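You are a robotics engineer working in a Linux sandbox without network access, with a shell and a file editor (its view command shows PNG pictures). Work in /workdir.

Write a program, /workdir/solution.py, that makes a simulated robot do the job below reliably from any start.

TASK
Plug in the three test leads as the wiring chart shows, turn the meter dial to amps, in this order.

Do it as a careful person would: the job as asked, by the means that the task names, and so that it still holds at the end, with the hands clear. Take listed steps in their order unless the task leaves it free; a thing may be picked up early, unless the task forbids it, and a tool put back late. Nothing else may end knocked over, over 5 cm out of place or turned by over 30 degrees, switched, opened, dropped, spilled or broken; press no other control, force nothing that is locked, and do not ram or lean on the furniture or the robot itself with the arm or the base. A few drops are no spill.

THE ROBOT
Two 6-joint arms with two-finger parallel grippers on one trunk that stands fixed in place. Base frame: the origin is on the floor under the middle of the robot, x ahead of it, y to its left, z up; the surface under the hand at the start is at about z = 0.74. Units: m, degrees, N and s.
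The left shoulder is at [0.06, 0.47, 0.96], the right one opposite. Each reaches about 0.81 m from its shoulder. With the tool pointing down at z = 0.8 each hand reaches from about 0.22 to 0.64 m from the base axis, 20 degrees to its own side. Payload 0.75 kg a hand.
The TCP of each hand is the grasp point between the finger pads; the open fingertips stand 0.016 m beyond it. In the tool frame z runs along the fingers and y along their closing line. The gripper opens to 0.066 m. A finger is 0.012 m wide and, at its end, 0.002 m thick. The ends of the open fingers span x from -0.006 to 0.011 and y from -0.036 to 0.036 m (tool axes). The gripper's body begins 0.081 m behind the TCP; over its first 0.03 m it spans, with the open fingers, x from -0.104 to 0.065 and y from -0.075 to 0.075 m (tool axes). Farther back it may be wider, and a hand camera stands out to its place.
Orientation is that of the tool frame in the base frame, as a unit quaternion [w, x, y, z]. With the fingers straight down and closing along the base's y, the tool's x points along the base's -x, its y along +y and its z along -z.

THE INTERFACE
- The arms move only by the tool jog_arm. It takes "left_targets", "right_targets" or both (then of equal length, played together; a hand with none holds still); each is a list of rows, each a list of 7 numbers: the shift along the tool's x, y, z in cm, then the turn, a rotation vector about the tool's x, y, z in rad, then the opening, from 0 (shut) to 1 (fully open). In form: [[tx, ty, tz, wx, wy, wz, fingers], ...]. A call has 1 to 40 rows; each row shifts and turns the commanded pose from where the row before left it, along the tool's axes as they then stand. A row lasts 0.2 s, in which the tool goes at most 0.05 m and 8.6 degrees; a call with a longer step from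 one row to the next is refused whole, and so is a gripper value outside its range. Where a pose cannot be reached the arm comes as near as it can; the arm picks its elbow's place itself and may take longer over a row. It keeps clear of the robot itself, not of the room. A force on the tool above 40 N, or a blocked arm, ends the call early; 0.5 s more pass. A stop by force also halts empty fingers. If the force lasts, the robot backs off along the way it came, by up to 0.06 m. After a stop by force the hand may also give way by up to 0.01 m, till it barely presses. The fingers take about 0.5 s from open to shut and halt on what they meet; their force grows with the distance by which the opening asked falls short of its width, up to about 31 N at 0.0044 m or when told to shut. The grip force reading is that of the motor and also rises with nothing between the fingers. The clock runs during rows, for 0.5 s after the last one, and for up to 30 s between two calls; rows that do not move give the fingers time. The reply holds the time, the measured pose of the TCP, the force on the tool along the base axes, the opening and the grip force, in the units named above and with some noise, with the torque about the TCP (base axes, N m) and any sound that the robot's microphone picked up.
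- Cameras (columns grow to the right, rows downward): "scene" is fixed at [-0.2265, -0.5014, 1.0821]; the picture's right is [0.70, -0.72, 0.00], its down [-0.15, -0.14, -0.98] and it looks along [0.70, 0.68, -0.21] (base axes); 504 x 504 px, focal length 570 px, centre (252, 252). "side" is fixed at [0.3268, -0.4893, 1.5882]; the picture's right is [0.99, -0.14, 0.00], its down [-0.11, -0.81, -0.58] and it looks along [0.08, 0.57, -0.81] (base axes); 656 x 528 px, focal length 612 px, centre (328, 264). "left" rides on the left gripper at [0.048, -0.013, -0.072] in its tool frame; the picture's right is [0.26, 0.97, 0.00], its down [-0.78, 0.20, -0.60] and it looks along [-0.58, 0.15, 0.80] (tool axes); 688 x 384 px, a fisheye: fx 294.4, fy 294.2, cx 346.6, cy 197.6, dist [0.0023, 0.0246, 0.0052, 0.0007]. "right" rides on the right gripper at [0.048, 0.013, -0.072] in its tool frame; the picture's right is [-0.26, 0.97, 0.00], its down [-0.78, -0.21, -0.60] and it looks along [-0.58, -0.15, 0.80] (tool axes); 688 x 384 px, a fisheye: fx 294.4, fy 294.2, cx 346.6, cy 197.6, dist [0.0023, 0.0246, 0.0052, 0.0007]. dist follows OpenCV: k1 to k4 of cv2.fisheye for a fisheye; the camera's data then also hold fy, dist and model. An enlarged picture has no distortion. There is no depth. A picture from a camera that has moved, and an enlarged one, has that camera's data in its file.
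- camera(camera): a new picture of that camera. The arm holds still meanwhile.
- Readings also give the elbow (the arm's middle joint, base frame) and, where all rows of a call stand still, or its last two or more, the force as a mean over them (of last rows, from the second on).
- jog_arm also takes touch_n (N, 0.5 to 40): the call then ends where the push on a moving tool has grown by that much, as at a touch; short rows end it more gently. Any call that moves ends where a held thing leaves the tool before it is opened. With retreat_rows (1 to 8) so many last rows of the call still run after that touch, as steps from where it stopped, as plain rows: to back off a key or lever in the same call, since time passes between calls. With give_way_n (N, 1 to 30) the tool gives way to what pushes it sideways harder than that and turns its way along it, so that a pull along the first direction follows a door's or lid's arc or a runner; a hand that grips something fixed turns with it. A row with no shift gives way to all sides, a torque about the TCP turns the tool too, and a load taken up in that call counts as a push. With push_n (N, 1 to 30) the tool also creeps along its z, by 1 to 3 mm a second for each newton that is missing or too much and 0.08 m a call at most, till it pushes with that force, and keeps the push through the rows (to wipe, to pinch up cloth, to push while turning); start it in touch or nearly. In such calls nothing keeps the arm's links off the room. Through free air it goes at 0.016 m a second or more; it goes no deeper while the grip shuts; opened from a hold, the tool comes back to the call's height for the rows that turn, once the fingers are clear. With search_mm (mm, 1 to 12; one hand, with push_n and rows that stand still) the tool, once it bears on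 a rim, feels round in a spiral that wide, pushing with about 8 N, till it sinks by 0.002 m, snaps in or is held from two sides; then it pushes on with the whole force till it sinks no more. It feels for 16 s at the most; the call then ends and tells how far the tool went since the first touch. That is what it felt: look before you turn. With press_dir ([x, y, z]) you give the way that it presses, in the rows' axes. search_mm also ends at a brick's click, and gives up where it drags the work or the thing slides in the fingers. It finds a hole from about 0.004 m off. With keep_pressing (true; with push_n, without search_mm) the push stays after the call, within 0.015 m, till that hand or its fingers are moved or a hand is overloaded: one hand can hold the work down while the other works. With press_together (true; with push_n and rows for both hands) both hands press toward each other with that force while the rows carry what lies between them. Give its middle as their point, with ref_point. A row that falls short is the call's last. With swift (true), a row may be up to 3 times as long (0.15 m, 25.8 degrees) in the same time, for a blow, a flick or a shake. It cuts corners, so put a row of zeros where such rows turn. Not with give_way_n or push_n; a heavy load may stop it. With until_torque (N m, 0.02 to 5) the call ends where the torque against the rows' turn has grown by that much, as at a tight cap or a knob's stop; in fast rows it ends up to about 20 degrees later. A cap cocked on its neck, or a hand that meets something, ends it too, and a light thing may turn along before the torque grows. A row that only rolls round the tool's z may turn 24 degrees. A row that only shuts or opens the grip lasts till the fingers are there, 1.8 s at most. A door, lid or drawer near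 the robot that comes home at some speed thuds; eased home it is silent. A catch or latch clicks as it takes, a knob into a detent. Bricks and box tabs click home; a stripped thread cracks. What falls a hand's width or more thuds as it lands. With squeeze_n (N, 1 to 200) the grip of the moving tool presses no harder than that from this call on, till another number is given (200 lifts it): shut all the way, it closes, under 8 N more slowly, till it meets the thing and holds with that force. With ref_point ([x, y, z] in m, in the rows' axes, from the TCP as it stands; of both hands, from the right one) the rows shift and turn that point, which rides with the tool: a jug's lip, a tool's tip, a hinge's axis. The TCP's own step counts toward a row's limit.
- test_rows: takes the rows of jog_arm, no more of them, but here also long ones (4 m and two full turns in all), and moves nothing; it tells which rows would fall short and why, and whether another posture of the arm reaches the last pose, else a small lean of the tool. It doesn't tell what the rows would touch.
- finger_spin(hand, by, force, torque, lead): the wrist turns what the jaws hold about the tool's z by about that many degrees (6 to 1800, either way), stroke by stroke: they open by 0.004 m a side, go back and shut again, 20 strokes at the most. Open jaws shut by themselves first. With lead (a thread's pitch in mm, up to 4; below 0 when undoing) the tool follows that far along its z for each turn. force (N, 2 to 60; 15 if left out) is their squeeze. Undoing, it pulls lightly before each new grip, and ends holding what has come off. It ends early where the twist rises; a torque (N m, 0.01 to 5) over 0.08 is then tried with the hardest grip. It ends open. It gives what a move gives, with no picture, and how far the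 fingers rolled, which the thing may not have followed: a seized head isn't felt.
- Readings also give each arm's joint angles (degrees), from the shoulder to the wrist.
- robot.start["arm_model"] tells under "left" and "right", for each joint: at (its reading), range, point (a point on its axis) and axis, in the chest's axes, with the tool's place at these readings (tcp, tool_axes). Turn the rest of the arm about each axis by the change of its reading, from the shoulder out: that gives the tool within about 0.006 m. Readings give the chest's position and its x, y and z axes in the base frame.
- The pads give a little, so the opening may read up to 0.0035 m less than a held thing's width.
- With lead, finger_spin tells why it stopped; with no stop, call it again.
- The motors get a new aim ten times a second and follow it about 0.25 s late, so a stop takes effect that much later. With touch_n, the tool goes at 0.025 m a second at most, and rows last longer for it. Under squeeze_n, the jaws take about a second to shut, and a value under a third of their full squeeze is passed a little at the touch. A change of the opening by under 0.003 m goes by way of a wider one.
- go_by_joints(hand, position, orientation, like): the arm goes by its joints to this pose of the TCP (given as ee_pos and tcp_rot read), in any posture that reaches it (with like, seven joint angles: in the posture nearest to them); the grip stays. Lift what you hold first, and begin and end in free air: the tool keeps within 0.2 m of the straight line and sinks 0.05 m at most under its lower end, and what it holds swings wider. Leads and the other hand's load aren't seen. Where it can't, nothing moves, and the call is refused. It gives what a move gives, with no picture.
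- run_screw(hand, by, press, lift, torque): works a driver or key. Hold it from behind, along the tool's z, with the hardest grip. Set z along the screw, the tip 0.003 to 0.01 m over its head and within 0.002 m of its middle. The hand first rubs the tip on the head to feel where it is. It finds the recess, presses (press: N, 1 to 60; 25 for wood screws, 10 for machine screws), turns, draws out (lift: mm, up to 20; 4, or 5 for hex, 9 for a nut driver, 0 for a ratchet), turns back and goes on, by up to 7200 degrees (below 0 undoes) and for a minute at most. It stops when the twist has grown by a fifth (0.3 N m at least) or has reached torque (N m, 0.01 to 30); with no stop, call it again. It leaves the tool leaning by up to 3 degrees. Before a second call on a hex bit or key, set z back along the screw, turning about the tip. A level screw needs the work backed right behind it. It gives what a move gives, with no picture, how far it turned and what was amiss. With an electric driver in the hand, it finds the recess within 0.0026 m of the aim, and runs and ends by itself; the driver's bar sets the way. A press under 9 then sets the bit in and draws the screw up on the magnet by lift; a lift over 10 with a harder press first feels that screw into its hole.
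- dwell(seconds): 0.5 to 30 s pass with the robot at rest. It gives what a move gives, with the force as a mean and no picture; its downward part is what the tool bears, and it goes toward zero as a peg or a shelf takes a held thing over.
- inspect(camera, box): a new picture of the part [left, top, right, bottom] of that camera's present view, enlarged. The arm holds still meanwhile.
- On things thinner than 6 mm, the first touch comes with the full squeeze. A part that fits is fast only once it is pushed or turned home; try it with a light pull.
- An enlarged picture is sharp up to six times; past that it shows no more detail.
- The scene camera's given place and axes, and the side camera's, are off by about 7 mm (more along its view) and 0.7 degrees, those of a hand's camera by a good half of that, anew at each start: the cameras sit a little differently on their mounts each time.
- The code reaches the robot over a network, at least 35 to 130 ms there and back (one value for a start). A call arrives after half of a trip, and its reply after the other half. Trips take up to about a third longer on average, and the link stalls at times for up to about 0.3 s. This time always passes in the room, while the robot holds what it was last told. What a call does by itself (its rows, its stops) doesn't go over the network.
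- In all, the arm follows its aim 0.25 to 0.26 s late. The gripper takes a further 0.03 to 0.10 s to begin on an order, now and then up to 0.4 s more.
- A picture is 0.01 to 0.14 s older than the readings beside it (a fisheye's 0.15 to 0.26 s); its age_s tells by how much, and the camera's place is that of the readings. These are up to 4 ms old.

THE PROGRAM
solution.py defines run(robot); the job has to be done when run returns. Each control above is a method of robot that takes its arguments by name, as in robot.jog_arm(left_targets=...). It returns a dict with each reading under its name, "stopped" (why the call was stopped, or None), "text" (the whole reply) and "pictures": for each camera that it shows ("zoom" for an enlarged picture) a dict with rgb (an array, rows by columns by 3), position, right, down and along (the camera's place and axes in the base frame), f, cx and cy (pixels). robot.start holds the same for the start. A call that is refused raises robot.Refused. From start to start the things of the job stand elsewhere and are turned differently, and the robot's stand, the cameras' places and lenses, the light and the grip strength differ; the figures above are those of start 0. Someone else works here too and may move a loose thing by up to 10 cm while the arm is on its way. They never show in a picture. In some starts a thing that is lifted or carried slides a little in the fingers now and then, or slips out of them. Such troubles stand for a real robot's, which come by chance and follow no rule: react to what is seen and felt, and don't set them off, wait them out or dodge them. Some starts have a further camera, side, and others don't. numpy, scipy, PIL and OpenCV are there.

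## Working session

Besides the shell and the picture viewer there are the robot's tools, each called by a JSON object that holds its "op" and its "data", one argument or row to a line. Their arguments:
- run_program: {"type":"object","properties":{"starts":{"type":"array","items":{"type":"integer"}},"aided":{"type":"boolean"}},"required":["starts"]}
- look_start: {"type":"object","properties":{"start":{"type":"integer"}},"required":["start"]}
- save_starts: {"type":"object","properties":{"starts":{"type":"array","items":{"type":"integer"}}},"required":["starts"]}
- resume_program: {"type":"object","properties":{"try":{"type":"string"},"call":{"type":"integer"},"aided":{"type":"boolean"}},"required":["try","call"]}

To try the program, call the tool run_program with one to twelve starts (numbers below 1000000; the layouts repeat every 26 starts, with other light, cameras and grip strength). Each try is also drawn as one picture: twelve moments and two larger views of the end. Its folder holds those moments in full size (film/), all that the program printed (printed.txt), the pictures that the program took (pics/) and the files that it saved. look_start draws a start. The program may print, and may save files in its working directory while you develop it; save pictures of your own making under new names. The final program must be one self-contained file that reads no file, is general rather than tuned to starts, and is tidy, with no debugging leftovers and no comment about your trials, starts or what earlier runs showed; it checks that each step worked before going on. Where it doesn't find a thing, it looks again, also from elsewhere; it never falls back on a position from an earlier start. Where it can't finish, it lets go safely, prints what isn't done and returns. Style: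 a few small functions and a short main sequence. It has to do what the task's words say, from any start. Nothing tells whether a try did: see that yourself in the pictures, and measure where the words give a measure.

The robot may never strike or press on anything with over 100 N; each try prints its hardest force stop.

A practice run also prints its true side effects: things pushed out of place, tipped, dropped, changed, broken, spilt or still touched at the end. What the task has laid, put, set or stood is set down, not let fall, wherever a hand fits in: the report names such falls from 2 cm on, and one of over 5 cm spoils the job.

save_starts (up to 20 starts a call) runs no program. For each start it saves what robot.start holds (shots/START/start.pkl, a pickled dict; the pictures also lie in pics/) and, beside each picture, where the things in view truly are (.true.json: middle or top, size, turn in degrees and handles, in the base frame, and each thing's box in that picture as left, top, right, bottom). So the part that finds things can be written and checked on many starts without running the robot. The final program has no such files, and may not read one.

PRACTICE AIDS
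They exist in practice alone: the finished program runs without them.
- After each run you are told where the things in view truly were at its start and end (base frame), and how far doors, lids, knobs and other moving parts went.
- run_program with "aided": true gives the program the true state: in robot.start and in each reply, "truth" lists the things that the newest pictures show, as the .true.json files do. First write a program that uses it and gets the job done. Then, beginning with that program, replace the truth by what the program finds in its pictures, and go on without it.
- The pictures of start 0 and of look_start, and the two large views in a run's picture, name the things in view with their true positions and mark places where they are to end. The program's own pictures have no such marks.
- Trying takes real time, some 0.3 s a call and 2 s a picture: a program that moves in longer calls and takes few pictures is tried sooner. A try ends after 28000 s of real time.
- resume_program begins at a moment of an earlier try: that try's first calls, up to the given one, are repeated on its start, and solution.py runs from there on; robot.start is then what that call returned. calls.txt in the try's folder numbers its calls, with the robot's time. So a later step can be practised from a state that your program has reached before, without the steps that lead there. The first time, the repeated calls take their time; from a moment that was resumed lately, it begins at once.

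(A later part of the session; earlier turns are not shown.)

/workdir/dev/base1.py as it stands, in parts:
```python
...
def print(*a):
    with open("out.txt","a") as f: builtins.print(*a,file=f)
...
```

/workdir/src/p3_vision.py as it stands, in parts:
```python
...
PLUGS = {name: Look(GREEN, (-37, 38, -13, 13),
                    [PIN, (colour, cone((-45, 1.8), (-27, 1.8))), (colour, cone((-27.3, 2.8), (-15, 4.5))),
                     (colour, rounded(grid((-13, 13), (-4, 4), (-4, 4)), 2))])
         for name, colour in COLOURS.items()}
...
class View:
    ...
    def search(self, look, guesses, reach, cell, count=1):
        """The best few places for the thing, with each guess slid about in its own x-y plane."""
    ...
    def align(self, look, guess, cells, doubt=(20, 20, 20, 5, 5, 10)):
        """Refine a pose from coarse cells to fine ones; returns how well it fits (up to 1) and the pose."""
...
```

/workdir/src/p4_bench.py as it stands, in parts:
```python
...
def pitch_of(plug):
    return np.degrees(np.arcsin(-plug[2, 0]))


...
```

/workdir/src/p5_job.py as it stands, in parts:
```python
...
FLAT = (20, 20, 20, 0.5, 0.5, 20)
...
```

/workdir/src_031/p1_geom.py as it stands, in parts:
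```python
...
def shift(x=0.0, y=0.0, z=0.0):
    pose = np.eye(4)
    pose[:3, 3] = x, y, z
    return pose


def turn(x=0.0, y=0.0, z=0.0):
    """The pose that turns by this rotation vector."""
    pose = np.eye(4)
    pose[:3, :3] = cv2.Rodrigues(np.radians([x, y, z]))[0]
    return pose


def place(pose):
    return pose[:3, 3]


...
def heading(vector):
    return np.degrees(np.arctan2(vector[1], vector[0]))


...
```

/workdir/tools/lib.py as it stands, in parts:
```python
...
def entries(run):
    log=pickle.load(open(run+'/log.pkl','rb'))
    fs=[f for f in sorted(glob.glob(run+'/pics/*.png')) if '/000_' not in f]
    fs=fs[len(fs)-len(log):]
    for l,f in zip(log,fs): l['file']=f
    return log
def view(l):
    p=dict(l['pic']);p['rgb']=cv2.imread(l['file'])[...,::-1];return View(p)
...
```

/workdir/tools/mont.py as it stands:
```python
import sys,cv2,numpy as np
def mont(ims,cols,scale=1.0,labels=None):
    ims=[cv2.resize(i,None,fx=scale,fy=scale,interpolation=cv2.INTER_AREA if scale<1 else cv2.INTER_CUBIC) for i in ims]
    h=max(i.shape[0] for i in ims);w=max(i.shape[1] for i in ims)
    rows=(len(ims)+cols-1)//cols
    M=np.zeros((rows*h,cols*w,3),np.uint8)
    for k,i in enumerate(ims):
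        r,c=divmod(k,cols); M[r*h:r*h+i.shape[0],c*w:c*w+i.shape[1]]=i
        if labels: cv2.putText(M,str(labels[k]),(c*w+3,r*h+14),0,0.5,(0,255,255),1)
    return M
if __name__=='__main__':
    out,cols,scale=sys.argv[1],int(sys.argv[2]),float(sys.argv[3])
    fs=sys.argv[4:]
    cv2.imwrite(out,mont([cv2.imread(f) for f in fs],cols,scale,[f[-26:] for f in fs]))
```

```bash
cd /workdir && sed -n 331,800p src/p5_job.py
```

```text
            hand.grip(0)
            push_home(hand, pin, mouth)


def plug_in(hand, held, socket):
    bench = hand.bench
    mark(bench, hand, held=held, socket=socket)  #D
    bearing = bench.best_bearing(hand, socket, inv(held))[1]
    pin, mouth = held @ PIN_TIP, bench.socket(*socket, bearing)
    say("INSERT", socket, hand.side, "bearing", np.round(bench.best_bearing(hand, socket, inv(held))), hand.inverse(mouth @ inv(pin)).round())  #D
    hand.travel(shift(*mouth[:3, :3] @ (-30, 0, 25)) @ facing(mouth, pin), facing(mouth, pin))
    check_grip(hand)
    sight_socket(hand, socket, bearing, 40)
    hand.snapped = False
    with contextlib.suppress(Trouble):
        feed(hand, pin, socket, bearing)
    with contextlib.suppress(Trouble):  #D
        say("RESULT", socket, hand.snapped)  #D
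        seen = sight_socket(hand, socket, bearing, 4)  #D
        note(pin=pin, done=hand.snapped)  #D
        say("pin at", place(inv(seen) @ hand.pose @ pin), rotation_vector(inv(seen) @ hand.pose @ pin))  #D
    hand.relax()
    mouth = bench.socket(*socket, bearing)
    if hand.snapped or depth_in(hand, pin, mouth) > INSIDE:  # Pulling it out again would lift the device.
        hand.load = None
        hand.grip(19)
    if not hand.snapped:
        raise Trouble(f"the plug didn't go into {socket[0]} {socket[1]}")
    bench.filled.add(socket)
    bench.tried.clear()
    hand.move(hand.pose @ shift(z=-30), shift(z=40) @ hand.pose @ shift(z=-70), step=12)
    hand.forget_tilt()


def connect(hands, bench, colour):
    """Plug in a loose end of a lead, or lay it where it can be taken; true once both ends are in."""
    sockets = [socket for socket in WIRING[colour] if socket not in bench.filled]
    if not sockets:
        return True
    anchor = next((bench.socket(*socket) for socket in WIRING[colour] if socket in bench.filled), None)
    plug = find_plug(hands, bench, colour, 1 if sockets[0] == WIRING[colour][0] else -1)
    socket = sockets[0 if plug.pose[1, 0] > 0 else -1]
    plan = bench.plan_plugging(hands, plug.pose, socket)
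    if plan and bench.fumbles % 2 == 0:
        hand, hold = plan
        say("PICK", colour, brief(plug.pose), hand.side, "for", socket, np.array(hold))  #D
        plug_in(hand, pick_up(hand, plug, hold), socket)
    else:
        hand, _, spot = bench.plan_shifting(hands, plug.pose, socket, anchor)
        hand.look_at(place(spot))
        hand, hold, spot = bench.plan_shifting(hands, plug.pose, socket, anchor, bench.view)
        say("SHIFT", colour, brief(plug.pose), hand.side, "to", brief(spot), np.array(hold))  #D
        shift_plug(hand, plug, hold, spot)
    return bench.filled >= set(WIRING[colour])


# ---------------------------------------------------------------- the dial


def sight_dial(hand, reach):
    """Find the meter from above; returns how far its dial stands turned from OFF."""
    view, look, face = hand.see(WIDE), FACES["meter"], hand.bench.faces["meter"]
    guesses = [face @ shift(z=z) @ turn(z=yaw) for yaw in range(-15, 16, 5) for z in (-12, 0, 12)]
    score, face = view.align(look, view.search(look, guesses, reach, 1.5)[0], (1.5, 0.8, 0.5))
    if score < 0.35:
        raise Trouble("the meter isn't where it was seen")
    guesses = [face @ DIAL_TOP @ turn(z=180 - angle) for angle in range(-6, 142, 3)]
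    pointer = view.search(DIAL, guesses, 1.5, 0.5)[0]
    note(dial=pointer)  #D
    say("dial", round(score, 2), "moved", place(inv(hand.bench.faces["meter"]) @ face), rotation_vector(inv(hand.bench.faces["meter"]) @ face), "angle", -heading(-(inv(face) @ pointer)[:, 0]))  #D
    hand.bench.faces["meter"] = hand.level(upright("meter", face), UP) @ face
    return -heading(-(inv(face) @ pointer)[:, 0])


def turn_dial(hands, bench):
    """Push the tail of the dial's bar round with shut fingers; true if the dial then points at amps.

    The hand leans in from the side without leads and doesn't roll, so that it can't wind one up.
    """
    hand = nearest(hands, place(bench.faces["meter"]))

    def finger(bearing, angle, radius, height):
        top = bench.faces["meter"] @ DIAL_TOP @ shift(*carry(turn(z=-angle), (radius, 7, height)))
        return top @ turn(z=bearing) @ turn(y=215) @ inv(FINGERTIPS)

    bearing = max(range(-40, 21, 5), key=lambda bearing: bench.ease(hand, finger(bearing, 0, 40, 50)) + bearing / 6)
    hand.opening = 0.5
    hand.travel(finger(bearing, 0, 45, 50))
    angle = sight_dial(hand, 60)
    if angle < AMPS - 5:
        hand.move(finger(bearing, angle - 30, 16, 12), finger(bearing, angle - 30, 14, -2), step=10)
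        say("at dial", bearing, place(inv(bench.faces["meter"] @ DIAL_TOP) @ hand.pose @ FINGERTIPS), hand.joints.round())  #D
        for turned in np.arange(AMPS + 6, angle - 30, -15)[::-1]:
            hand.nudge(FINGERTIPS, finger(bearing, turned, 14, -5) @ FINGERTIPS, np.zeros(3))
            say("  turn", turned, place(turn(z=turned) @ inv(bench.faces["meter"] @ DIAL_TOP) @ hand.pose @ FINGERTIPS), hand.strain(FINGERTIPS), hand.force)  #D
        hand.move(finger(bearing, AMPS - 25, 15, 10), finger(bearing, 0, 45, 50), step=10)
        angle = sight_dial(hand, 40)
    hand.forget_tilt()
    return angle >= AMPS - 5


AMPS = 135
# The wiring chart: each lead's sockets, the left one first.
WIRING = {"black": (("supply", "-"), ("jig", "-")),
          "yellow": (("jig", "+"), ("meter", "COM")),
          "red": (("supply", "+"), ("meter", "A"))}


def let_go(hand):
    """After a mishap, lay a held plug back where it came from and lift the hand clear."""
    if distance(hand.pose, hand.rest_pose) < 30:
        return
    try:
        hand.relax()
        hand.forget_tilt()
        if not (hand.load and hand.width > 2):
            hand.load = None
            hand.grip(19)
        hand.move(hand.pose @ shift(z=-20), shift(z=30) @ hand.pose @ shift(z=-35), step=15)
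        if hand.adrift:
            hand.rebase()
        if hand.load:
            lay_down(hand, hand.load[1])
    finally:
        hand.load = None
        hand.grip(24)


def persist(step, hands, bench, *details):
    """Repeat a step until it says that it is done, looking anew after each mishap."""
    mishaps = (Trouble, hands[0].robot.Refused)
    for _ in range(9):
        try:
            find_devices(hands, bench)
            mark(bench, hands[0])  #D
            if step(hands, bench, *details):
                return True
        except mishaps as mishap:
            print(f"Trying again: {mishap}")
            say(f"TROUBLE #{SPY[0].n}", mishap)  #D
            bench.unseen = set(FACES)
            for hand in hands:
                with contextlib.suppress(*mishaps):
                    let_go(hand)
    return False


def run(robot):
    bench = Bench()
    hands = [Hand(robot, side, bench) for side in ("left", "right")]
    hands[0].other, hands[1].other = hands[::-1]
    restore(bench, hands)  #D
    if all(persist(connect, hands, bench, colour) for colour in WIRING) and persist(turn_dial, hands, bench):
        print("All three leads are plugged in, and the dial points at amps.")
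        say("ALL DONE")  #D
    else:
        empty = [" ".join(socket) for sockets in WIRING.values() for socket in sockets if socket not in bench.filled]
        print("Not done:", ", ".join([f"the plug for {socket}" for socket in empty] + ["the dial"]))
    for hand in hands:
        with contextlib.suppress(Trouble, robot.Refused):
            hand.park()
```

```bash
cd /workdir && cat src/dbg.py; cat tools/build.sh tools/resume.sh tools/short.sh tools/brief.sh tools/seq.sh; cat tools/ed.py; ls /tmp/ed.py; cat tools/ov.py; cat tools/heldset.py
```

```text
# ================================================================ development aids
import builtins, pickle, time, traceback
np.set_printoptions(precision=1, suppress=True, linewidth=200)
LOG = []; SPY = []; CALLS = []
def say(*a):
    with open("out.txt", "a") as f: builtins.print(*a, file=f)
def note(**k): LOG[-1].update({a: np.array(b) if isinstance(b, np.ndarray) else b for a, b in k.items()})
def brief(T): return "(%d %d %d|%d)" % (*place(T).round(), heading(T[:, 0]))
def trace(tag, hand, held, frame): say("  " + tag, place(inv(frame) @ hand.pose @ held), rotation_vector(inv(frame) @ hand.pose @ held).round().astype(int), "s", (hand.strain(held) @ frame[:3, :3]).round().astype(int), "F", (-hand.force @ frame[:3, :3]).round().astype(int))
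STATE = None
def mark(bench, hand, **extra):
    say("MARK", SPY[0].n, 't', SPY[0].last['time'])
    pickle.dump((SPY[0].n, dict(bench.__dict__, view=None, plugs=[tuple(p) for p in bench.plugs]), {h.side: {k: (tuple(v[0]), v[1]) if k == 'load' and v else v for k, v in h.__dict__.items() if k not in ('robot', 'bench', 'other')} for h in (hand, hand.other)}, hand.side, extra), open(f'state{SPY[0].n}.pkl', 'wb'))
def restore(bench, hands):
    if STATE:
        import base64
        SPY[0].n, b, hs, side, extra = pickle.loads(base64.b64decode(STATE))
        bench.__dict__.update(b, plugs=[Plug(*p) for p in b['plugs']])
        for h in hands: h.__dict__.update(hs[h.side]); h.load = h.load and (Plug(*h.load[0]), h.load[1])
        if extra: plug_in(hands[side == 'right'], **extra)
class Spy:
    def __init__(s, robot):
        s.r = robot; s.Refused = robot.Refused; s.n = 0; s.t0 = time.time(); SPY.append(s)
        s.start = s.last = robot.start if 'time' in robot.start else robot.dwell(seconds=0.5)
    def __getattr__(s, name):
        def call(**k):
            if s.last['time'] > 950: raise RuntimeError('too long')
            r = getattr(s.r, name)(**k); s.n += 1
            if 'time' in r:
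                s.last = r; d = k.get('hand', 'left' if 'left_targets' in k else 'right')
                extra = [l for l in r['text'].split('\n') if l and not l.startswith(('time:', 'left_', 'right_', 'chest', 'stops so far', 'left joints', 'right joints'))]
                say(f"   #{s.n} {d[0]}{len(k.get(d+'_targets',[]))} t={r['time']} rt={time.time()-s.t0:.0f} p={np.multiply(r[d+'_ee_pos'],1000)} q={np.delete(r[d+'_joint angles'],2).round().astype(int)} F={np.array(r[d+'_wrist_force'])} w={r[d+'_width']*1000:.1f}")
                if extra or r['stopped']: say(f"EVENT #{s.n}", r['stopped'] or '', [e for e in extra if e != r['stopped']])
            for key, p in r.get('pictures', {}).items():
                q = dict(p); q['rgb'] = None
                LOG.append(dict(n=s.n, key=key, args=k, pic=q, truth=r.get('truth'), state={a: b for a, b in s.last.items() if a not in ('pictures', 'text', 'truth')}))
                say(f"   #{s.n} pic")
            return r
        return call
_run = run
def run(robot):
    try: _run(Spy(robot))
    except Exception: say("CRASH", traceback.format_exc()[-700:])
    finally:
        say("END t", SPY[0].last['time'], "rt", round(time.time() - SPY[0].t0)); pickle.dump(LOG, open('log.pkl', 'wb')); pickle.dump(CALLS, open('calls.pkl', 'wb'))
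cd /workdir; cat src/p[0-9]*.py src/dbg.py $@ > solution.py; python3 -c "import ast;ast.parse(open('solution.py').read())"
# usage: resume.sh RUN CALL : builds a solution.py that starts from that mark
cd /workdir; echo "STATE = '$(base64 -w0 runs/$1*/state$2.pkl)'" > /tmp/state.py; sh tools/build.sh /tmp/state.py
for d in /workdir/runs/$1*; do echo "== $d"; grep "^PICK\|^SHIFT\|^TROUBLE\|^LOW\|^PITCH\|^REGRIP\|^CRASH\|^END\|^ALL\|^touch\|^dial\|False\|^EVENT.*stopped\|^EVENT.*thud\|Error" $d/out.txt | sed "s/[(),']//g; s/  */ /g" | cut -c1-130; done
for d in /workdir/runs/$1*; do echo "== $d"; grep -v "^  \|^sight\|^socket\|^tilt\|^MARK\|^mount\|^closed\|heard: snap\|^at plug\|^LOOK\|^width 1[01]" $d/out.txt | cut -c1-220; done
# usage: seq.sh RUN FROM TO : the log between two calls, without the moves
awk -v a=$2 -v b=$3 '/^   #/{n=substr($1,2)+0} n>=a&&n<=b' /workdir/runs/$1*/out.txt | grep -v "^   #[0-9]* [lr]\|^   lag\|^   faces\|^MARK${4:+\|$4}" | sed "s/  */ /g" | cut -c1-170
import re,sys
def sub(f,a,b,n=1):
    p='/workdir/src/'+f; s=open(p).read()
    assert s.count(a)>=1,(f,a[:60])
    assert n==0 or s.count(a)==n,(f,a[:60],s.count(a))
    open(p,'w').write(s.replace(a,b))
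def fn(f,name,new,indent=''):
    """replace a whole def"""
    p='/workdir/src/'+f; s=open(p).read()
    m=re.search(r'^'+indent+r'def '+name+r'\(.*?(?=\n+(?:'+(indent+r'def |' if indent else '')+r'[^\s])|\n*\Z)',s,re.S|re.M)
    assert m,(f,name)
    open(p,'w').write(s[:m.start()]+new.strip('\n')+s[m.end():])
/tmp/ed.py
# usage: ov.py RUN cols size n n n ...   overlays of the logged fits
from lib import *
run=glob.glob('runs/'+sys.argv[1]+'*')[0]; cols=int(sys.argv[2]); size=int(sys.argv[3]); ns=sys.argv[4:]
ims=[]
E={l['n']:l for l in entries(run)}
for a in ns:
    raw=a.endswith('r'); full=a.endswith('f'); n=int(a.rstrip('rf'))
    l=E[n]; v=view(l); v.pose=l.get('pose',v.pose); it=[]
    if 'plug' in l: it.append((PLUGS[l['colour']],l['plug']))
    if 'pin' in l: it.append((PLUGS['red'],l['tool']@l['pin']@inv(PIN_TIP)))
    if 'face' in l: it.append((FACES[l['socket'][0]],l['face']))
    if 'dial' in l: it.append((DIAL,l['dial']))
    crop=None if full or not it else 1.3
    if raw: it=[(it[0][0]._replace(parts=[]),it[0][1])]
    im=overlay(v,it,crop,size,1.4)
    cv2.putText(im,str(n),(5,15),0,.5,(0,255,255)); ims.append(im)
while len(ims)%cols: ims.append(0*ims[0])
cv2.imwrite('v/o.png',np.vstack([np.hstack(ims[i:i+cols]) for i in range(0,len(ims),cols)]))
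from lib import *
import re
def heldset(*pats):
    out=[]
    for run in sorted(sum([glob.glob('runs/'+a+'*') for a in pats],[])):
        E={l['n']:l for l in entries(run)};cur=None;n=0
        for s in open(run+'/out.txt'):
            m=re.match(r'   #(\d+) pic',s)
            if m: n=int(m[1])
            if s.startswith(('PICK','SHIFT')): hold=[float(x) for x in s[s.rindex('[')+1:s.rindex(']')].split()];cur=None
            if s.startswith('in hand'): cur=dict(run=run,n=n,l=E[n],hold=hold,ev='',d={})
            if cur is None: continue
            if s.startswith('INSERT'): out.append(cur);cur['sock']=s.split("'")[1]
            m=re.match(r'  push (\d+) \[ *(\S+)',s)
            if m: cur['d'][int(m[1])]=float(m[2]);cur['f']=int(m[1]) if 'R' not in cur['ev'] else 25
            if s.startswith('touch'): cur['ev']+='J' if float(s[7:].split()[0])>2.2 else 't'
            if s.startswith('REGRIP'): cur['ev']+='R'
            if s.startswith('RESULT') and 'False' in s: cur['ev']+='!'
            if s.startswith('pin at'): cur['pin']=[float(x) for x in s[8:s.index(']')].split()]
    return out
```

```bash
cd /workdir && sh tools/short.sh 035_start77 2>&1 | cut -c1-220 | head -80; python3 tools/ov.py 035_start77 3 600 166 169 171
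```

```text
== /workdir/runs/035_start77
SHIFT black 518 184 740|82 left to 365 172 757|82 [-26. -10. -15.]
PICK black 370 179 738|78 left for supply - [40. 0. 0.]
PICK black 457 -216 742|-76 right for jig - [40. 0. 12.]
touch [-0.9 -0.1 -1. ]
SHIFT yellow 400 202 747|83 left to 291 118 757|98 [7. 0. 0.]
PICK yellow 283 138 752|97 right for jig + [33. 0. 0.]
PITCH 46 [np.float640.52 np.float640.65 np.float640.66]
PITCH 46 [np.float640.0 np.float64-0.04 np.float64-0.04]
TROUBLE #171 the yellow plug isnt where it was seen
PICK yellow 283 138 751|97 right for jig + [40. 0. 12.]
PITCH 42 [np.float640.54 np.float640.66 np.float640.66]
PITCH 15 [np.float640.01 np.float640.04 np.float64-0.03]
TROUBLE #189 the yellow plug isnt where it was seen
PICK yellow 284 138 749|97 right for jig + [ 26. 0. -12.]
PITCH 48 [np.float640.52 np.float640.65 np.float640.65]
PITCH 48 [np.float640.0 np.float64-0.04 np.float64-0.04]
TROUBLE #207 the yellow plug isnt where it was seen
PICK yellow 284 138 750|97 right for jig + [33. 0. 0.]
PITCH 46 [np.float640.53 np.float640.65 np.float640.66]
PITCH 46 [np.float640.0 np.float64-0.04 np.float64-0.04]
TROUBLE #225 the yellow plug isnt where it was seen
PICK yellow 283 138 751|97 right for jig + [40. 0. 12.]
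PITCH 41 [np.float640.54 np.float640.65 np.float640.66]
PITCH 40 [np.float640.15 np.float640.11 np.float640.11]
TROUBLE #243 the yellow plug isnt where it was seen
PICK yellow 283 138 751|97 right for jig + [ 40. 0. -12.]
PITCH 43 [np.float640.5 np.float640.67 np.float640.68]
PITCH 42 [np.float640.17 np.float640.15 np.float640.13]
TROUBLE #261 the yellow plug isnt where it was seen
PICK yellow 284 138 750|97 right for jig + [26. -7. 12.]
PITCH 50 [np.float640.5 np.float640.66 np.float640.67]
PITCH 50 [np.float640.0 np.float64-0.04 np.float64-0.04]
TROUBLE #279 the yellow plug isnt where it was seen
PICK yellow 284 138 750|97 right for jig + [ 26. 0. -12.]
PITCH 48 [np.float640.53 np.float640.64 np.float640.65]
PITCH 48 [np.float640.0 np.float64-0.04 np.float64-0.04]
TROUBLE #297 the yellow plug isnt where it was seen
END t 677.6 rt 715
```

```bash
cd /workdir && python3 tools/ov.py 035_start77 3 500 166f 169f 169 171f 187 189f; sh tools/seq.sh 035_start77 150 172; grep "#1[67][0-9] " runs/035_start77/out.txt | cut -c1-150
```

```text
width 10.9
 step [-22.4 -0.7 -0.5] [0 0 0] s [-1 1 0] F [ 4 -2 2]
 step [-19.2 -0.5 -0.5] [0 0 0] s [1 1 1] F [4 1 1]
 step [-16.3 -0.3 -0.4] [0 0 0] s [1 0 0] F [ 4 2 -1]
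 step [-11.6 -0. 0.3] [0 0 0] s [-1 0 0] F [ 4 2 -1]
 step [-7.8 0.4 0.2] [0 0 0] s [0 0 0] F [4 0 1]
 step [-4.3 1.8 -0.7] [0 1 0] s [ 0 -2 1] F [ 4 -3 2]
 step [-0.6 0.3 0.2] [0 0 0] s [ 0 -2 0] F [ 4 -4 2]
 step [-0.1 0.2 0.3] [0 0 0] s [ 4 -2 0] F [13 -4 3]
 down [-0.1 0.3 0.3] [0 1 0] s [ 2 1 -1] F [9 0 1]
 #166 pic
mount left 0.59 [-1.4 -0.2 0.5]
LOOK left [290.9 123.4] {'supply': '(515 92 740|-94)'} ['yellow 0.21 (283 138 752|97)']
PICK yellow (283 138 752|97) right for ('jig', '+') [33. 0. 0.]
 #169 pic
mount right 0.4 [ 0.2 -3.1 3.9]
sight yellow 0.66 (283 141 780|100) [ 2.7 -0.6 28.3] [ 1.5 46.5 1.2]
PITCH 46 [np.float64(0.52), np.float64(0.65), np.float64(0.66)]
 #171 pic
sight yellow 0.0 (295 129 789|80) [-15.9 -9.3 -2.9] [ 14.5 0. -13.8]
PITCH 46 [np.float64(0.0), np.float64(-0.04), np.float64(-0.04)]
TROUBLE #171 the yellow plug isn't where it was seen
   #160 l1 t=236.5 rt=282 p=[291.4 118.  756.6] q=[ 58  37  97  -3  52 -21] F=[-3.2  4.  13.2] w=10.9
   #161 l1 t=237.3 rt=283 p=[291.5 118.1 756.6] q=[ 58  37  97  -2  52 -22] F=[-1.1 -0.1  8.9] w=10.9
   #162 l1 t=238.1 rt=284 p=[291.4 118.1 756.8] q=[ 58  37  97  -2  52 -22] F=[-1.9  2.4 -2.5] w=10.9
   #163 l1 t=239.0 rt=286 p=[291.1 117.6 757. ] q=[ 58  37  97  -2  53 -22] F=[-0.8  1.5 -2.5] w=23.9
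   #164 l5 t=240.6 rt=288 p=[294.2 117.4 850.8] q=[ 57  26  95  -2  65 -22] F=[-1.  -0.5 -7.4] w=23.9
   #165 l13 t=243.8 rt=290 p=[233.7 143.8 997.3] q=[61  6 95  2 83 21] F=[  7.2 -11.    1.8] w=65.9
   #166 pic
   #167 l12 t=251.2 rt=301 p=[ 259.4  402.6 1051.7] q=[ 18 -29 119   1  89  18] F=[ 7.7 -3.8  4.3] w=65.9
   #168 r33 t=258.5 rt=307 p=[285.9 126.6 865.2] q=[ 64  46  62  24  46 133] F=[2.5 4.  4.8] w=55.8
   #169 pic
   #170 r13 t=262.3 rt=311 p=[251.2  42.4 789.7] q=[ 72  64  37  -7  92 152] F=[ -7.9 -23.3   4.1] w=35.7
   #171 pic
TROUBLE #171 the yellow plug isn't where it was seen
   #172 r1 t=263.4 rt=313 p=[251.6  42.5 789.7] q=[ 72  64  37  -7  92 152] F=[ -4.  -12.1   0.9] w=35.7
   #173 r1 t=264.3 rt=314 p=[252.   42.5 789.9] q=[ 72  64  37  -7  92 152] F=[ -5.2 -12.6   1.6] w=18.9
   #174 r6 t=266.1 rt=315 p=[245.2  31.7 830.7] q=[ 72  60  38  -7  98 152] F=[ 1.7  1.3 -6.2] w=18.9
   #175 r1 t=266.8 rt=316 p=[245.   32.4 835.4] q=[ 72  60  37  -8  99 151] F=[-1.7 -8.6 -5.6] w=23.8
   #176 r34 t=274.2 rt=321 p=[ 256.8 -399.5 1057.8] q=[ 19 -30 119   1  89  19] F=[7.9 3.4 5.8] w=23.8
   #177 l15 t=277.8 rt=323 p=[403.3 127.  970.9] q=[46 20 81 -3 70 19] F=[ 2.2 -1.2  4.3] w=65.9
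   #178 pic
   #179 l15 t=285.2 rt=333 p=[ 259.8  398.7 1048. ] q=[ 19 -27 118   1  90  18] F=[ 7.9 -3.9  2.9] w=65.9
```

View /workdir/v/o.png

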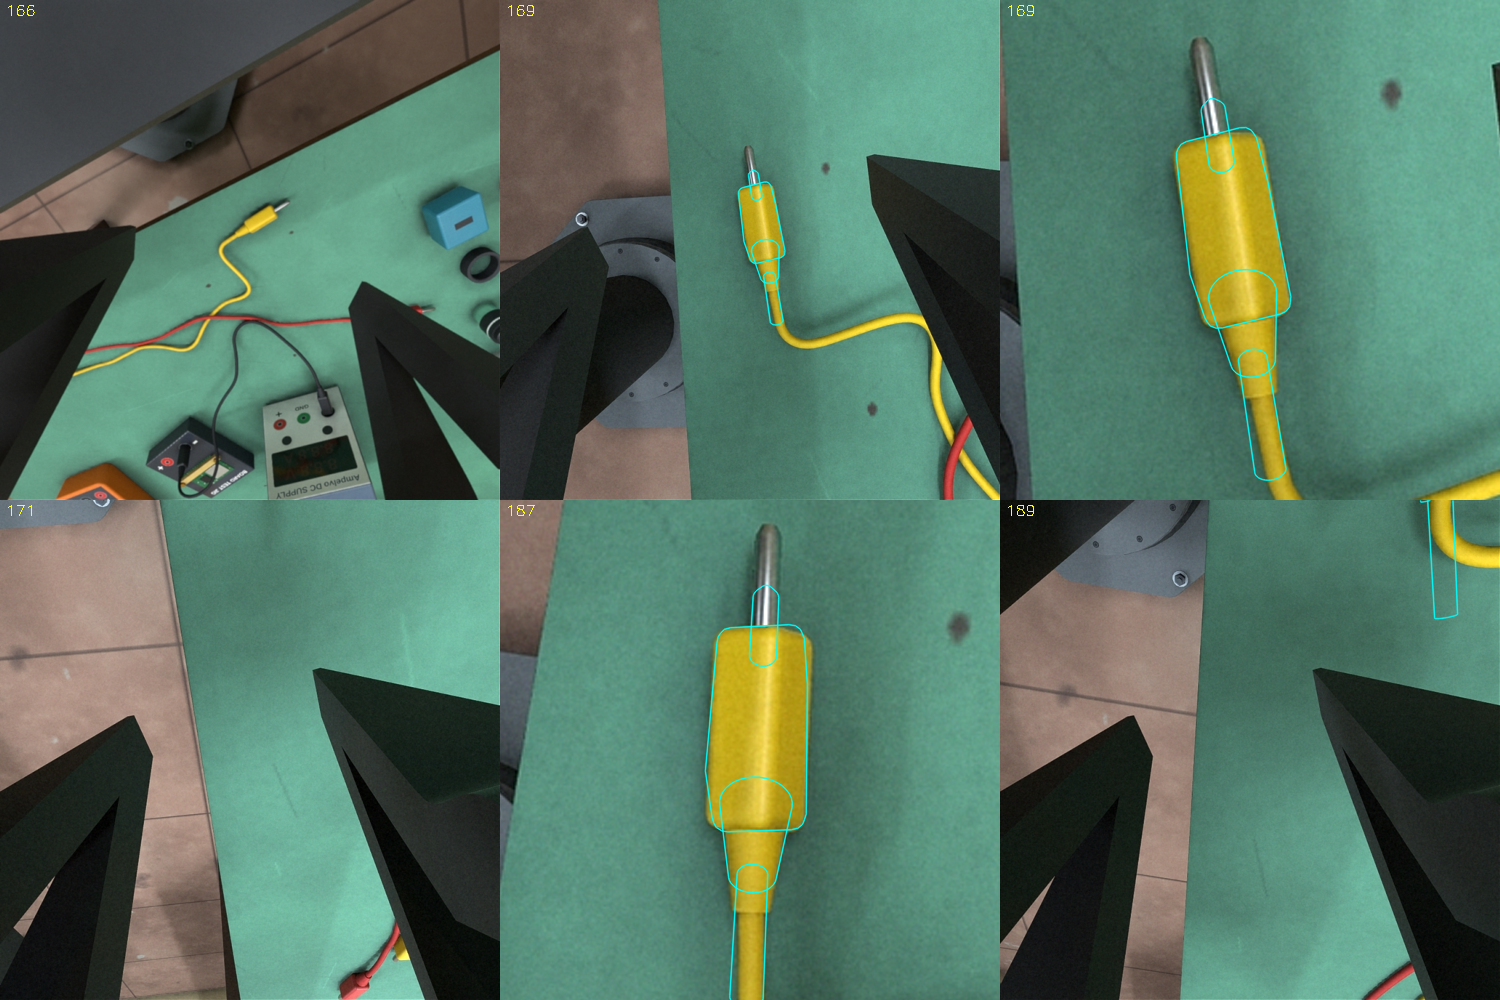

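```bash
cd /workdir && cat tools/pitch.py tools/lib.py; python3 tools/ov.py 035_start54 3 500 548f 563f 565f 580f 582f; sh tools/seq.sh 035_start54 545 600 | cut -c1-150
```

```text
from lib import *
for run in sorted(sum([glob.glob('runs/'+a+'*') for a in sys.argv[1:]],[])):
    out=[];cur=[]
    for l in entries(run):
        if 'plug' not in l: continue
        s=l['args']['camera'];w=l['state'][s+'_width']*1000
        v=view(l);v.pose=l['pose'];look=PLUGS[l['colour']]
        if w>45: cur=[l['colour'][0]+str(l['n'])];out.append(cur)
        if w>20:
            r=[v.align(look,l['plug']@turn(y=p),(1.2,.6,.3),(20,20,20,.5,15,20)) for p in (0,25)]
            sc,P=max(r,key=lambda x:x[0]); cur.append('%d(%d)'%(np.degrees(np.arcsin(-P[2,0])),100*(sc-v.align(look,l['plug'],(.3,),FLAT)[0])))
    print(run[5:],' | '.join(' '.join(c) for c in out))
import json,glob,pickle,sys,time,os
exec(''.join(open(f).read() for f in sorted(glob.glob('src/p[0-9]*.py'))))
from mont import mont
np.set_printoptions(precision=1, suppress=True, linewidth=200)
def entries(run):
    log=pickle.load(open(run+'/log.pkl','rb'))
    fs=[f for f in sorted(glob.glob(run+'/pics/*.png')) if '/000_' not in f]
    fs=fs[len(fs)-len(log):]
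    for l,f in zip(log,fs): l['file']=f
    return log
def view(l):
    p=dict(l['pic']);p['rgb']=cv2.imread(l['file'])[...,::-1];return View(p)
def tool(l):
    s=l['args']['camera'];T=shift(*np.multiply(l['state'][s+'_ee_pos'],1000));T[:3,:3]=Rotation.from_quat(np.roll(l['state'][s+'_tcp_rot'],-1)).as_matrix();return T
def truth(run):
    T=pickle.load(open(run+'/truth.pkl','rb'));F={};PL=[]
    for t in T:
        D=shift(*np.multiply(t['centre'][:2],1000),740)@turn(z=t.get('yaw',0))
        if t['name']=='bench supply':F['supply']=D@shift(y=-90)@turn(x=90)
        if t['name']=='test jig':F['jig']=D@shift(z=30)
        if t['name']=='orange multimeter':F['meter']=D@shift(z=36)
    for c in('black','yellow','red'):
        Ld=[t for t in T if t['name']==c+' test lead']
        for t in T:
            if t['name']==c+' banana plug' and Ld:
                p=np.array(t['centre'])*1000;e=min(np.array(Ld[0]['corners'])*1000,key=lambda e:norm(e-p))
                if all(norm(p-place(o))>8 for _,o in PL): PL.append((c,shift(*p)@turn(z=heading(p-e))))
    return F,PL
def proj(v,P):
    u=carry(inv(v.pose),P)@v.lens.T;return u[...,:2]/u[...,2:]
def overlay(v,items,crop=None,size=300,gain=1):
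    im=cv2.convertScaleAbs(v.rgb[...,::-1],alpha=gain);o=np.zeros(2);k=size/im.shape[0]
    if crop:
        look,pose=items[0][:2];w=look.window;u=proj(v,carry(pose,grid(w[:2],w[2:],[0])));c=(u.min(0)+u.max(0))/2;h=np.ptp(u,axis=0).max()/2*crop;o=c-h;k=size/2/h
    im=cv2.warpAffine(blur(im,max(.01,.4/k)),np.array([[k,0,-o[0]*k],[0,k,-o[1]*k]]),(size,size),flags=cv2.INTER_CUBIC)
    for it in items:
        for _,p in it[0].parts:
            cv2.polylines(im,[cv2.convexHull(np.int32((proj(v,carry(it[1],p))-o)*k*16))],True,(255,255,0),1,cv2.LINE_AA,4)
        if len(it)>2: cv2.putText(im,it[2],tuple(int(x) for x in np.clip((proj(v,place(it[1]))-o)*k+[10,0],0,size-30)),0,.45,(255,255,255))
    return im
RUNS=sorted(glob.glob('runs/015_*')+glob.glob('runs/016_*'))
def flat(v,pose,w,k):
    seen=inv(v.pose)@pose;W=v.lens@seen[:3,[0,1,3]]@[[1/k,0,w[0]],[0,1/k,w[2]],[0,0,1]]
    return cv2.warpPerspective(v.rgb[...,::-1],W,(int((w[1]-w[0])*k),int((w[3]-w[2])*k)),flags=cv2.WARP_INVERSE_MAP|cv2.INTER_CUBIC)
def marks(im,w,k,step=5):
    im=np.ascontiguousarray(np.uint8(np.clip(im,0,255)))
    for x in range(-200,200,step):
        for y in range(-200,200,step):
            cv2.drawMarker(im,(int((x-w[0])*k),int((y-w[2])*k)),(255,255,0),0,3 if x and y else 7)
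        if x%(2*step)==0:
            cv2.putText(im,str(x),(int((x-w[0])*k)-8,12),0,.35,(0,255,255));cv2.putText(im,str(x),(0,int((x-w[2])*k)+4),0,.35,(0,255,255))
    return im
def cview(run,l):
    v=view(l);v.pose=tool(l)@pickle.load(open('dev/mounts.pkl','rb'))[run,l['args']['camera']];return v
def scatter(pts,xr,yr,title,step=0.5,size=260):
    im=np.full((size,size,3),255,np.uint8); f=lambda x,y:(int((x-xr[0])/(xr[1]-xr[0])*size),int(size-(y-yr[0])/(yr[1]-yr[0])*size))
    for g in np.arange(-40,41)*step:
        c=(0,0,0) if g==0 else (215,215,215); cv2.line(im,f(g,yr[0]),f(g,yr[1]),c); cv2.line(im,f(xr[0],g),f(xr[1],g),c)
    for x,y,c in pts: cv2.circle(im,f(x,y),1,c,-1)
    cv2.putText(im,title,(3,12),0,.4,(0,0,0)); cv2.rectangle(im,(0,0),(size-1,size-1),(0,128,0)); return im
 #548 pic
dial 0.39 moved [ 19.9 -19.9 -17.6] [-4.1 -0.2 3.8] angle 2.9999999999999982
at dial 20 [ 6.8 11.3 -0.3] [24. 60. 50. 38. 76. 83.]
 turn -24.0 [11.5 7.5 -4.7] [ 0.6 -2.5 -0.3] [-15.5 -6.9 4. ]
 turn -9.0 [11.9 8.2 -4. ] [-0.3 -4.7 -1.2] [-3. -1.1 1.2]
 turn 6.0 [14.6 7.9 -3.4] [-1.2 -3.9 -2.7] [-3.9 -0.7 1.8]
 turn 21.0 [14.9 6.8 -4.7] [-0.6 -3.2 -2.8] [-5.3 -1.2 3.9]
 turn 36.0 [13.4 8.2 -4.2] [-1.8 -3. -3.5] [3.3 2.7 1.5]
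 turn 51.0 [15.1 8.6 -5.9] [-1.9 -1.1 -2.5] [-5.5 -1.6 2. ]
 turn 66.0 [16.2 5.8 -7.2] [ 0.7 -1.2 -0.4] [-20.5 -8.6 2.4]
 turn 81.0 [14.1 7.2 -5.6] [ 0.8 -1. 0.2] [-21.5 -8.2 2.8]
 turn 96.0 [14.1 7.6 -5.5] [ 1. -0.3 0.7] [-4.1 -3.5 2.3]
 turn 111.0 [14.1 7.6 -3.8] [ 1.3 0.1 -0.4] [-13.6 -5.6 3. ]
 turn 126.0 [12.3 8.4 -4.3] [ 0.9 2.4 -1.1] [-20.4 -13.5 8.9]
 turn 141.0 [ 9.4 10. -4.5] [ 0.3 7.8 -1.6] [-15.6 -12.4 5.3]
 #563 pic
dial 0.58 moved [-7. -0.9 -7.9] [ 3. -3.4 -1.1] angle 6.983258323643233e-15
 #565 pic
dial 0.54 moved [ 3. -2. -3.2] [-1. -3.1 0.3] angle 6.999775147907736e-15
at dial 20 [ 6.2 12. 2.7] [26. 58. 52. 35. 72. 85.]
 turn -24.0 [12.2 10. -1.4] [-2. -2.8 -3.5] [-0.3 0.5 4. ]
 turn -9.0 [16.7 9.2 -4.1] [-4.6 -0.5 -4.2] [-8.7 -4.6 2.4]
 turn 6.0 [15.7 6.7 -5.2] [-4.1 1.1 -3.8] [-7. -3.9 2.7]
EVENT #570 ['heard: click']
 turn 21.0 [13.7 8.2 -5.2] [-5.2 1.2 -3.5] [7.2 1.3 2.3]
 turn 36.0 [15.4 4.6 -6.6] [-2.2 0.8 -1.7] [-15. -7.4 4. ]
 turn 51.0 [14.5 7. -5.8] [-1.7 1.2 -0.9] [-10.7 -6.5 2.6]
EVENT #573 ['heard: click']
 turn 66.0 [14.3 5.1 -5.3] [-0.6 -0.4 -0.7] [-15.2 -7.3 3.9]
 turn 81.0 [13.8 7.9 -5.6] [-0.9 0.5 -0.2] [-19.5 -10.2 3.9]
 turn 96.0 [13.8 8.7 -6.3] [-0.9 2.2 1.1] [-20.7 -11.5 3.1]
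 turn 111.0 [16.4 6.1 -4.9] [1. 0.5 1. ] [-18. -10.1 2.6]
 turn 126.0 [16. 6.1 -4.9] [ 2.1 -1.3 1. ] [-12.1 -5.1 4.5]
EVENT #578 ['heard: click']
 turn 141.0 [13.7 6. -5.4] [ 1.3 -1.7 1.4] [-9.7 -4.3 2.3]
 #580 pic
dial 0.42 moved [23.7 -3.1 0.9] [-0.1 -0.2 14.4] angle 108.0
 #582 pic
dial 0.46 moved [25.3 -7.7 -0.6] [-2.4 -2.6 12.3] angle 141.0
ALL DONE
END t 854.3 rt 1072
```

View /workdir/v/o.png

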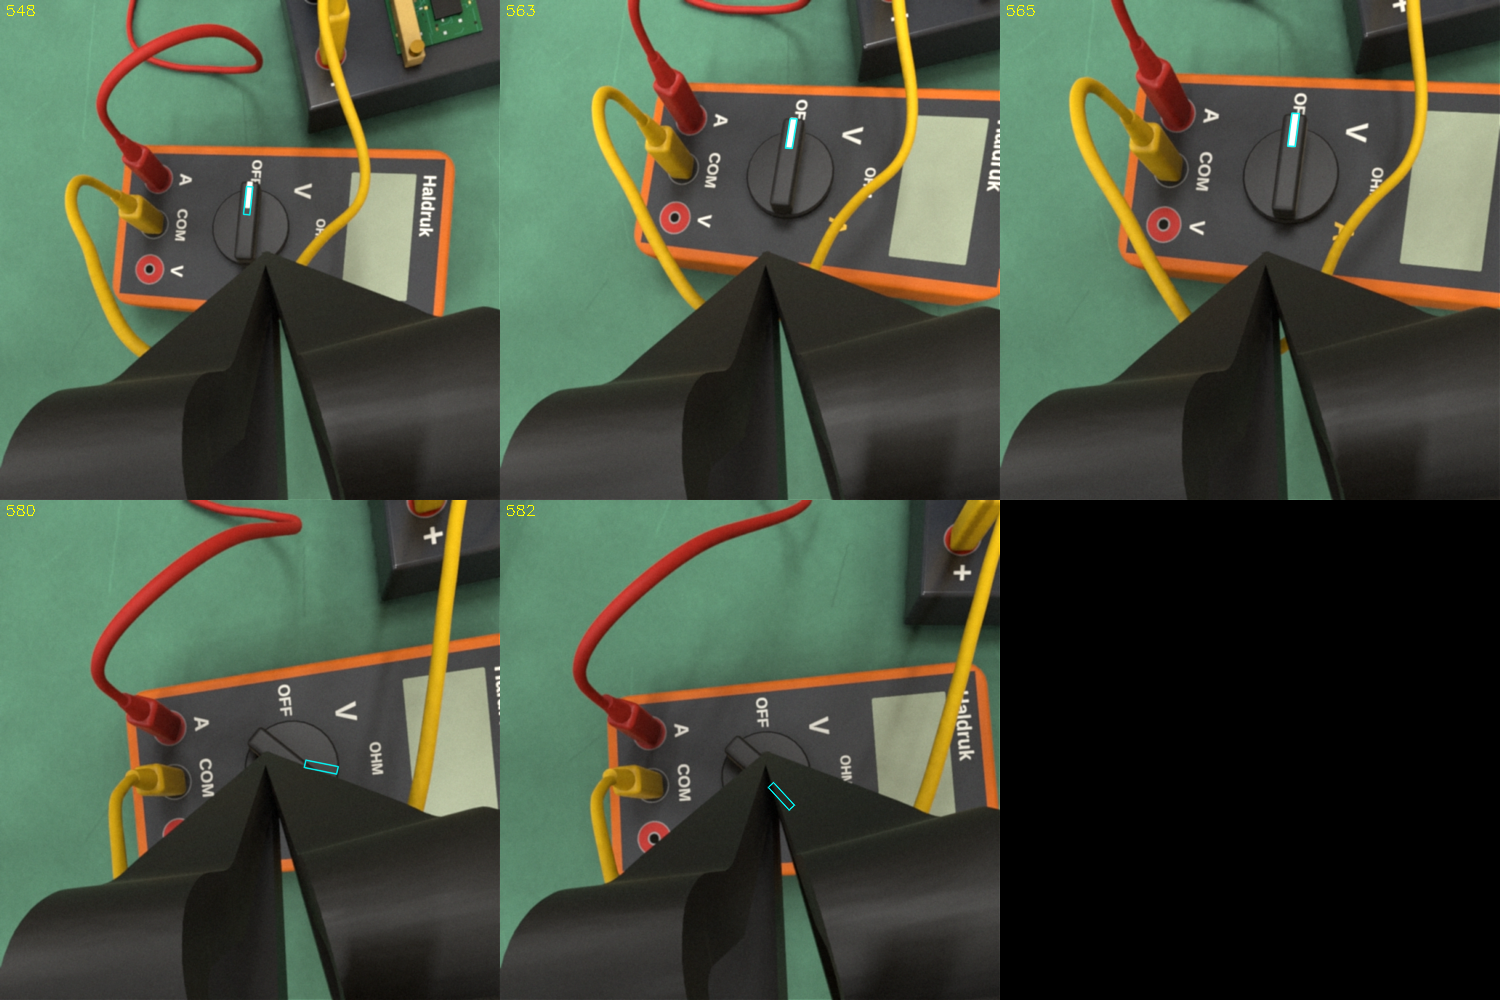

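```bash
cd /workdir && cat > tools/pitch2.py <<'E'
from lib import *
import re
for run in sorted(sum([glob.glob('runs/'+a+'*') for a in sys.argv[1:]],[])):
    ns=[];n=0
    for s in open(run+'/out.txt'):
        m=re.match(r'   #(\d+) pic',s)
        if m: n=int(m[1])
        if s.startswith('PITCH'): ns.append(n)
    for l in entries(run):
        if l['n'] not in ns: continue
        v=view(l);v.pose=l['pose'];look=PLUGS[l['colour']];cells=(1.2,.6,.3)
        g=shift(*place(l['plug']))@turn(z=heading(l['plug'][:,0]))
        gs=[shift(*(place(g)-place(v.pose))*k)@g for k in (0,.1)]
        s0,P=max((v.align(look,v.search(look,[g],8,1.2)[0],cells,FLAT) for g in gs),key=lambda f:f[0])
        s1,Q=v.align(look,P@turn(x=45),cells,FLAT)
        r=[v.align(look,P@turn(y=p),cells,(20,20,20,.5,15,20)) for p in (20,40)]
        r2=[v.align(look,Q@turn(x=-45)@turn(y=p)@turn(x=45),cells,(20,20,20,.5,15,20)) for p in (20,)]
        print(run[5:],l['n'],l['colour'],'flat %.2f z%.0f  rolled %.2f z%.0f'%(s0,P[2,3],s1,Q[2,3]),' '.join('| %.2f p%.0f z%.0f'%(s,pitch_of(T),T[2,3]) for s,T in r+r2))
E
python3 tools/pitch2.py 033 034 035
```

```text
035_start49 173 yellow flat 0.68 z757  rolled 0.45 z751 | 0.73 p20 z759 | 0.73 p21 z759 | 0.38 p13 z760
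035_start49 175 yellow flat 0.66 z758  rolled 0.46 z758 | 0.75 p21 z756 | 0.75 p24 z756 | 0.40 p15 z757
035_start49 177 yellow flat 0.66 z758  rolled 0.37 z760 | 0.76 p21 z756 | 0.75 p24 z756 | 0.40 p14 z757
035_start54 150 yellow flat 0.65 z730  rolled 0.36 z728 | 0.75 p25 z736 | 0.74 p28 z736 | 0.36 p2 z727
035_start54 152 yellow flat 0.57 z745  rolled 0.37 z745 | 0.72 p28 z740 | 0.72 p36 z741 | 0.39 p18 z741
035_start54 154 yellow flat 0.69 z743  rolled 0.37 z745 | 0.80 p29 z740 | 0.78 p35 z740 | 0.40 p18 z741
035_start54 445 red flat 0.63 z744  rolled 0.39 z736 | 0.65 p24 z745 | 0.68 p33 z745 | 0.31 p2 z735
035_start54 447 red flat 0.74 z740  rolled 0.38 z733 | 0.76 p-4 z741 | 0.47 p47 z743 | 0.44 p21 z722
035_start77 169 yellow flat 0.52 z753  rolled 0.73 z751 | 0.69 p45 z778 | 0.70 p47 z780 | 0.72 p6 z752
035_start77 171 yellow flat 0.00 z789  rolled 0.00 z789 | 0.00 p20 z789 | 0.00 p40 z789 | 0.00 p20 z789
035_start77 187 yellow flat 0.54 z754  rolled 0.74 z752 | 0.70 p41 z777 | 0.70 p42 z778 | 0.73 p4 z752
035_start77 189 yellow flat 0.13 z756  rolled 0.14 z760 | 0.14 p17 z747 | 0.00 p40 z756 | 0.11 p18 z748
035_start77 205 yellow flat 0.51 z753  rolled 0.74 z751 | 0.69 p48 z779 | 0.70 p49 z780 | 0.72 p7 z751
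035_start77 207 yellow flat 0.00 z788  rolled 0.00 z788 | 0.00 p20 z788 | 0.00 p40 z788 | 0.00 p20 z788
035_start77 223 yellow flat 0.53 z754  rolled 0.73 z752 | 0.69 p44 z778 | 0.70 p46 z780 | 0.72 p5 z751
035_start77 225 yellow flat 0.00 z789  rolled 0.00 z789 | 0.00 p20 z789 | 0.00 p40 z789 | 0.00 p20 z789
035_start77 241 yellow flat 0.54 z754  rolled 0.74 z752 | 0.69 p40 z775 | 0.70 p41 z776 | 0.73 p4 z751
035_start77 243 yellow flat 0.15 z757  rolled 0.15 z761 | 0.14 p18 z749 | 0.00 p40 z757 | 0.15 p4 z755
035_start77 259 yellow flat 0.50 z754  rolled 0.71 z751 | 0.71 p42 z782 | 0.72 p43 z783 | 0.70 p5 z752
035_start77 261 yellow flat 0.18 z758  rolled 0.20 z758 | 0.20 p15 z750 | 0.17 p33 z742 | 0.17 p15 z751
035_start77 277 yellow flat 0.50 z763  rolled 0.61 z751 | 0.71 p50 z777 | 0.71 p50 z778 | 0.61 p7 z751
035_start77 279 yellow flat 0.00 z788  rolled 0.00 z788 | 0.00 p20 z788 | 0.00 p40 z788 | 0.00 p20 z788
035_start77 295 yellow flat 0.53 z753  rolled 0.74 z751 | 0.68 p46 z776 | 0.69 p48 z778 | 0.72 p7 z751
035_start77 297 yellow flat 0.00 z787  rolled 0.00 z787 | 0.00 p20 z787 | 0.00 p40 z787 | 0.00 p20 z787
```

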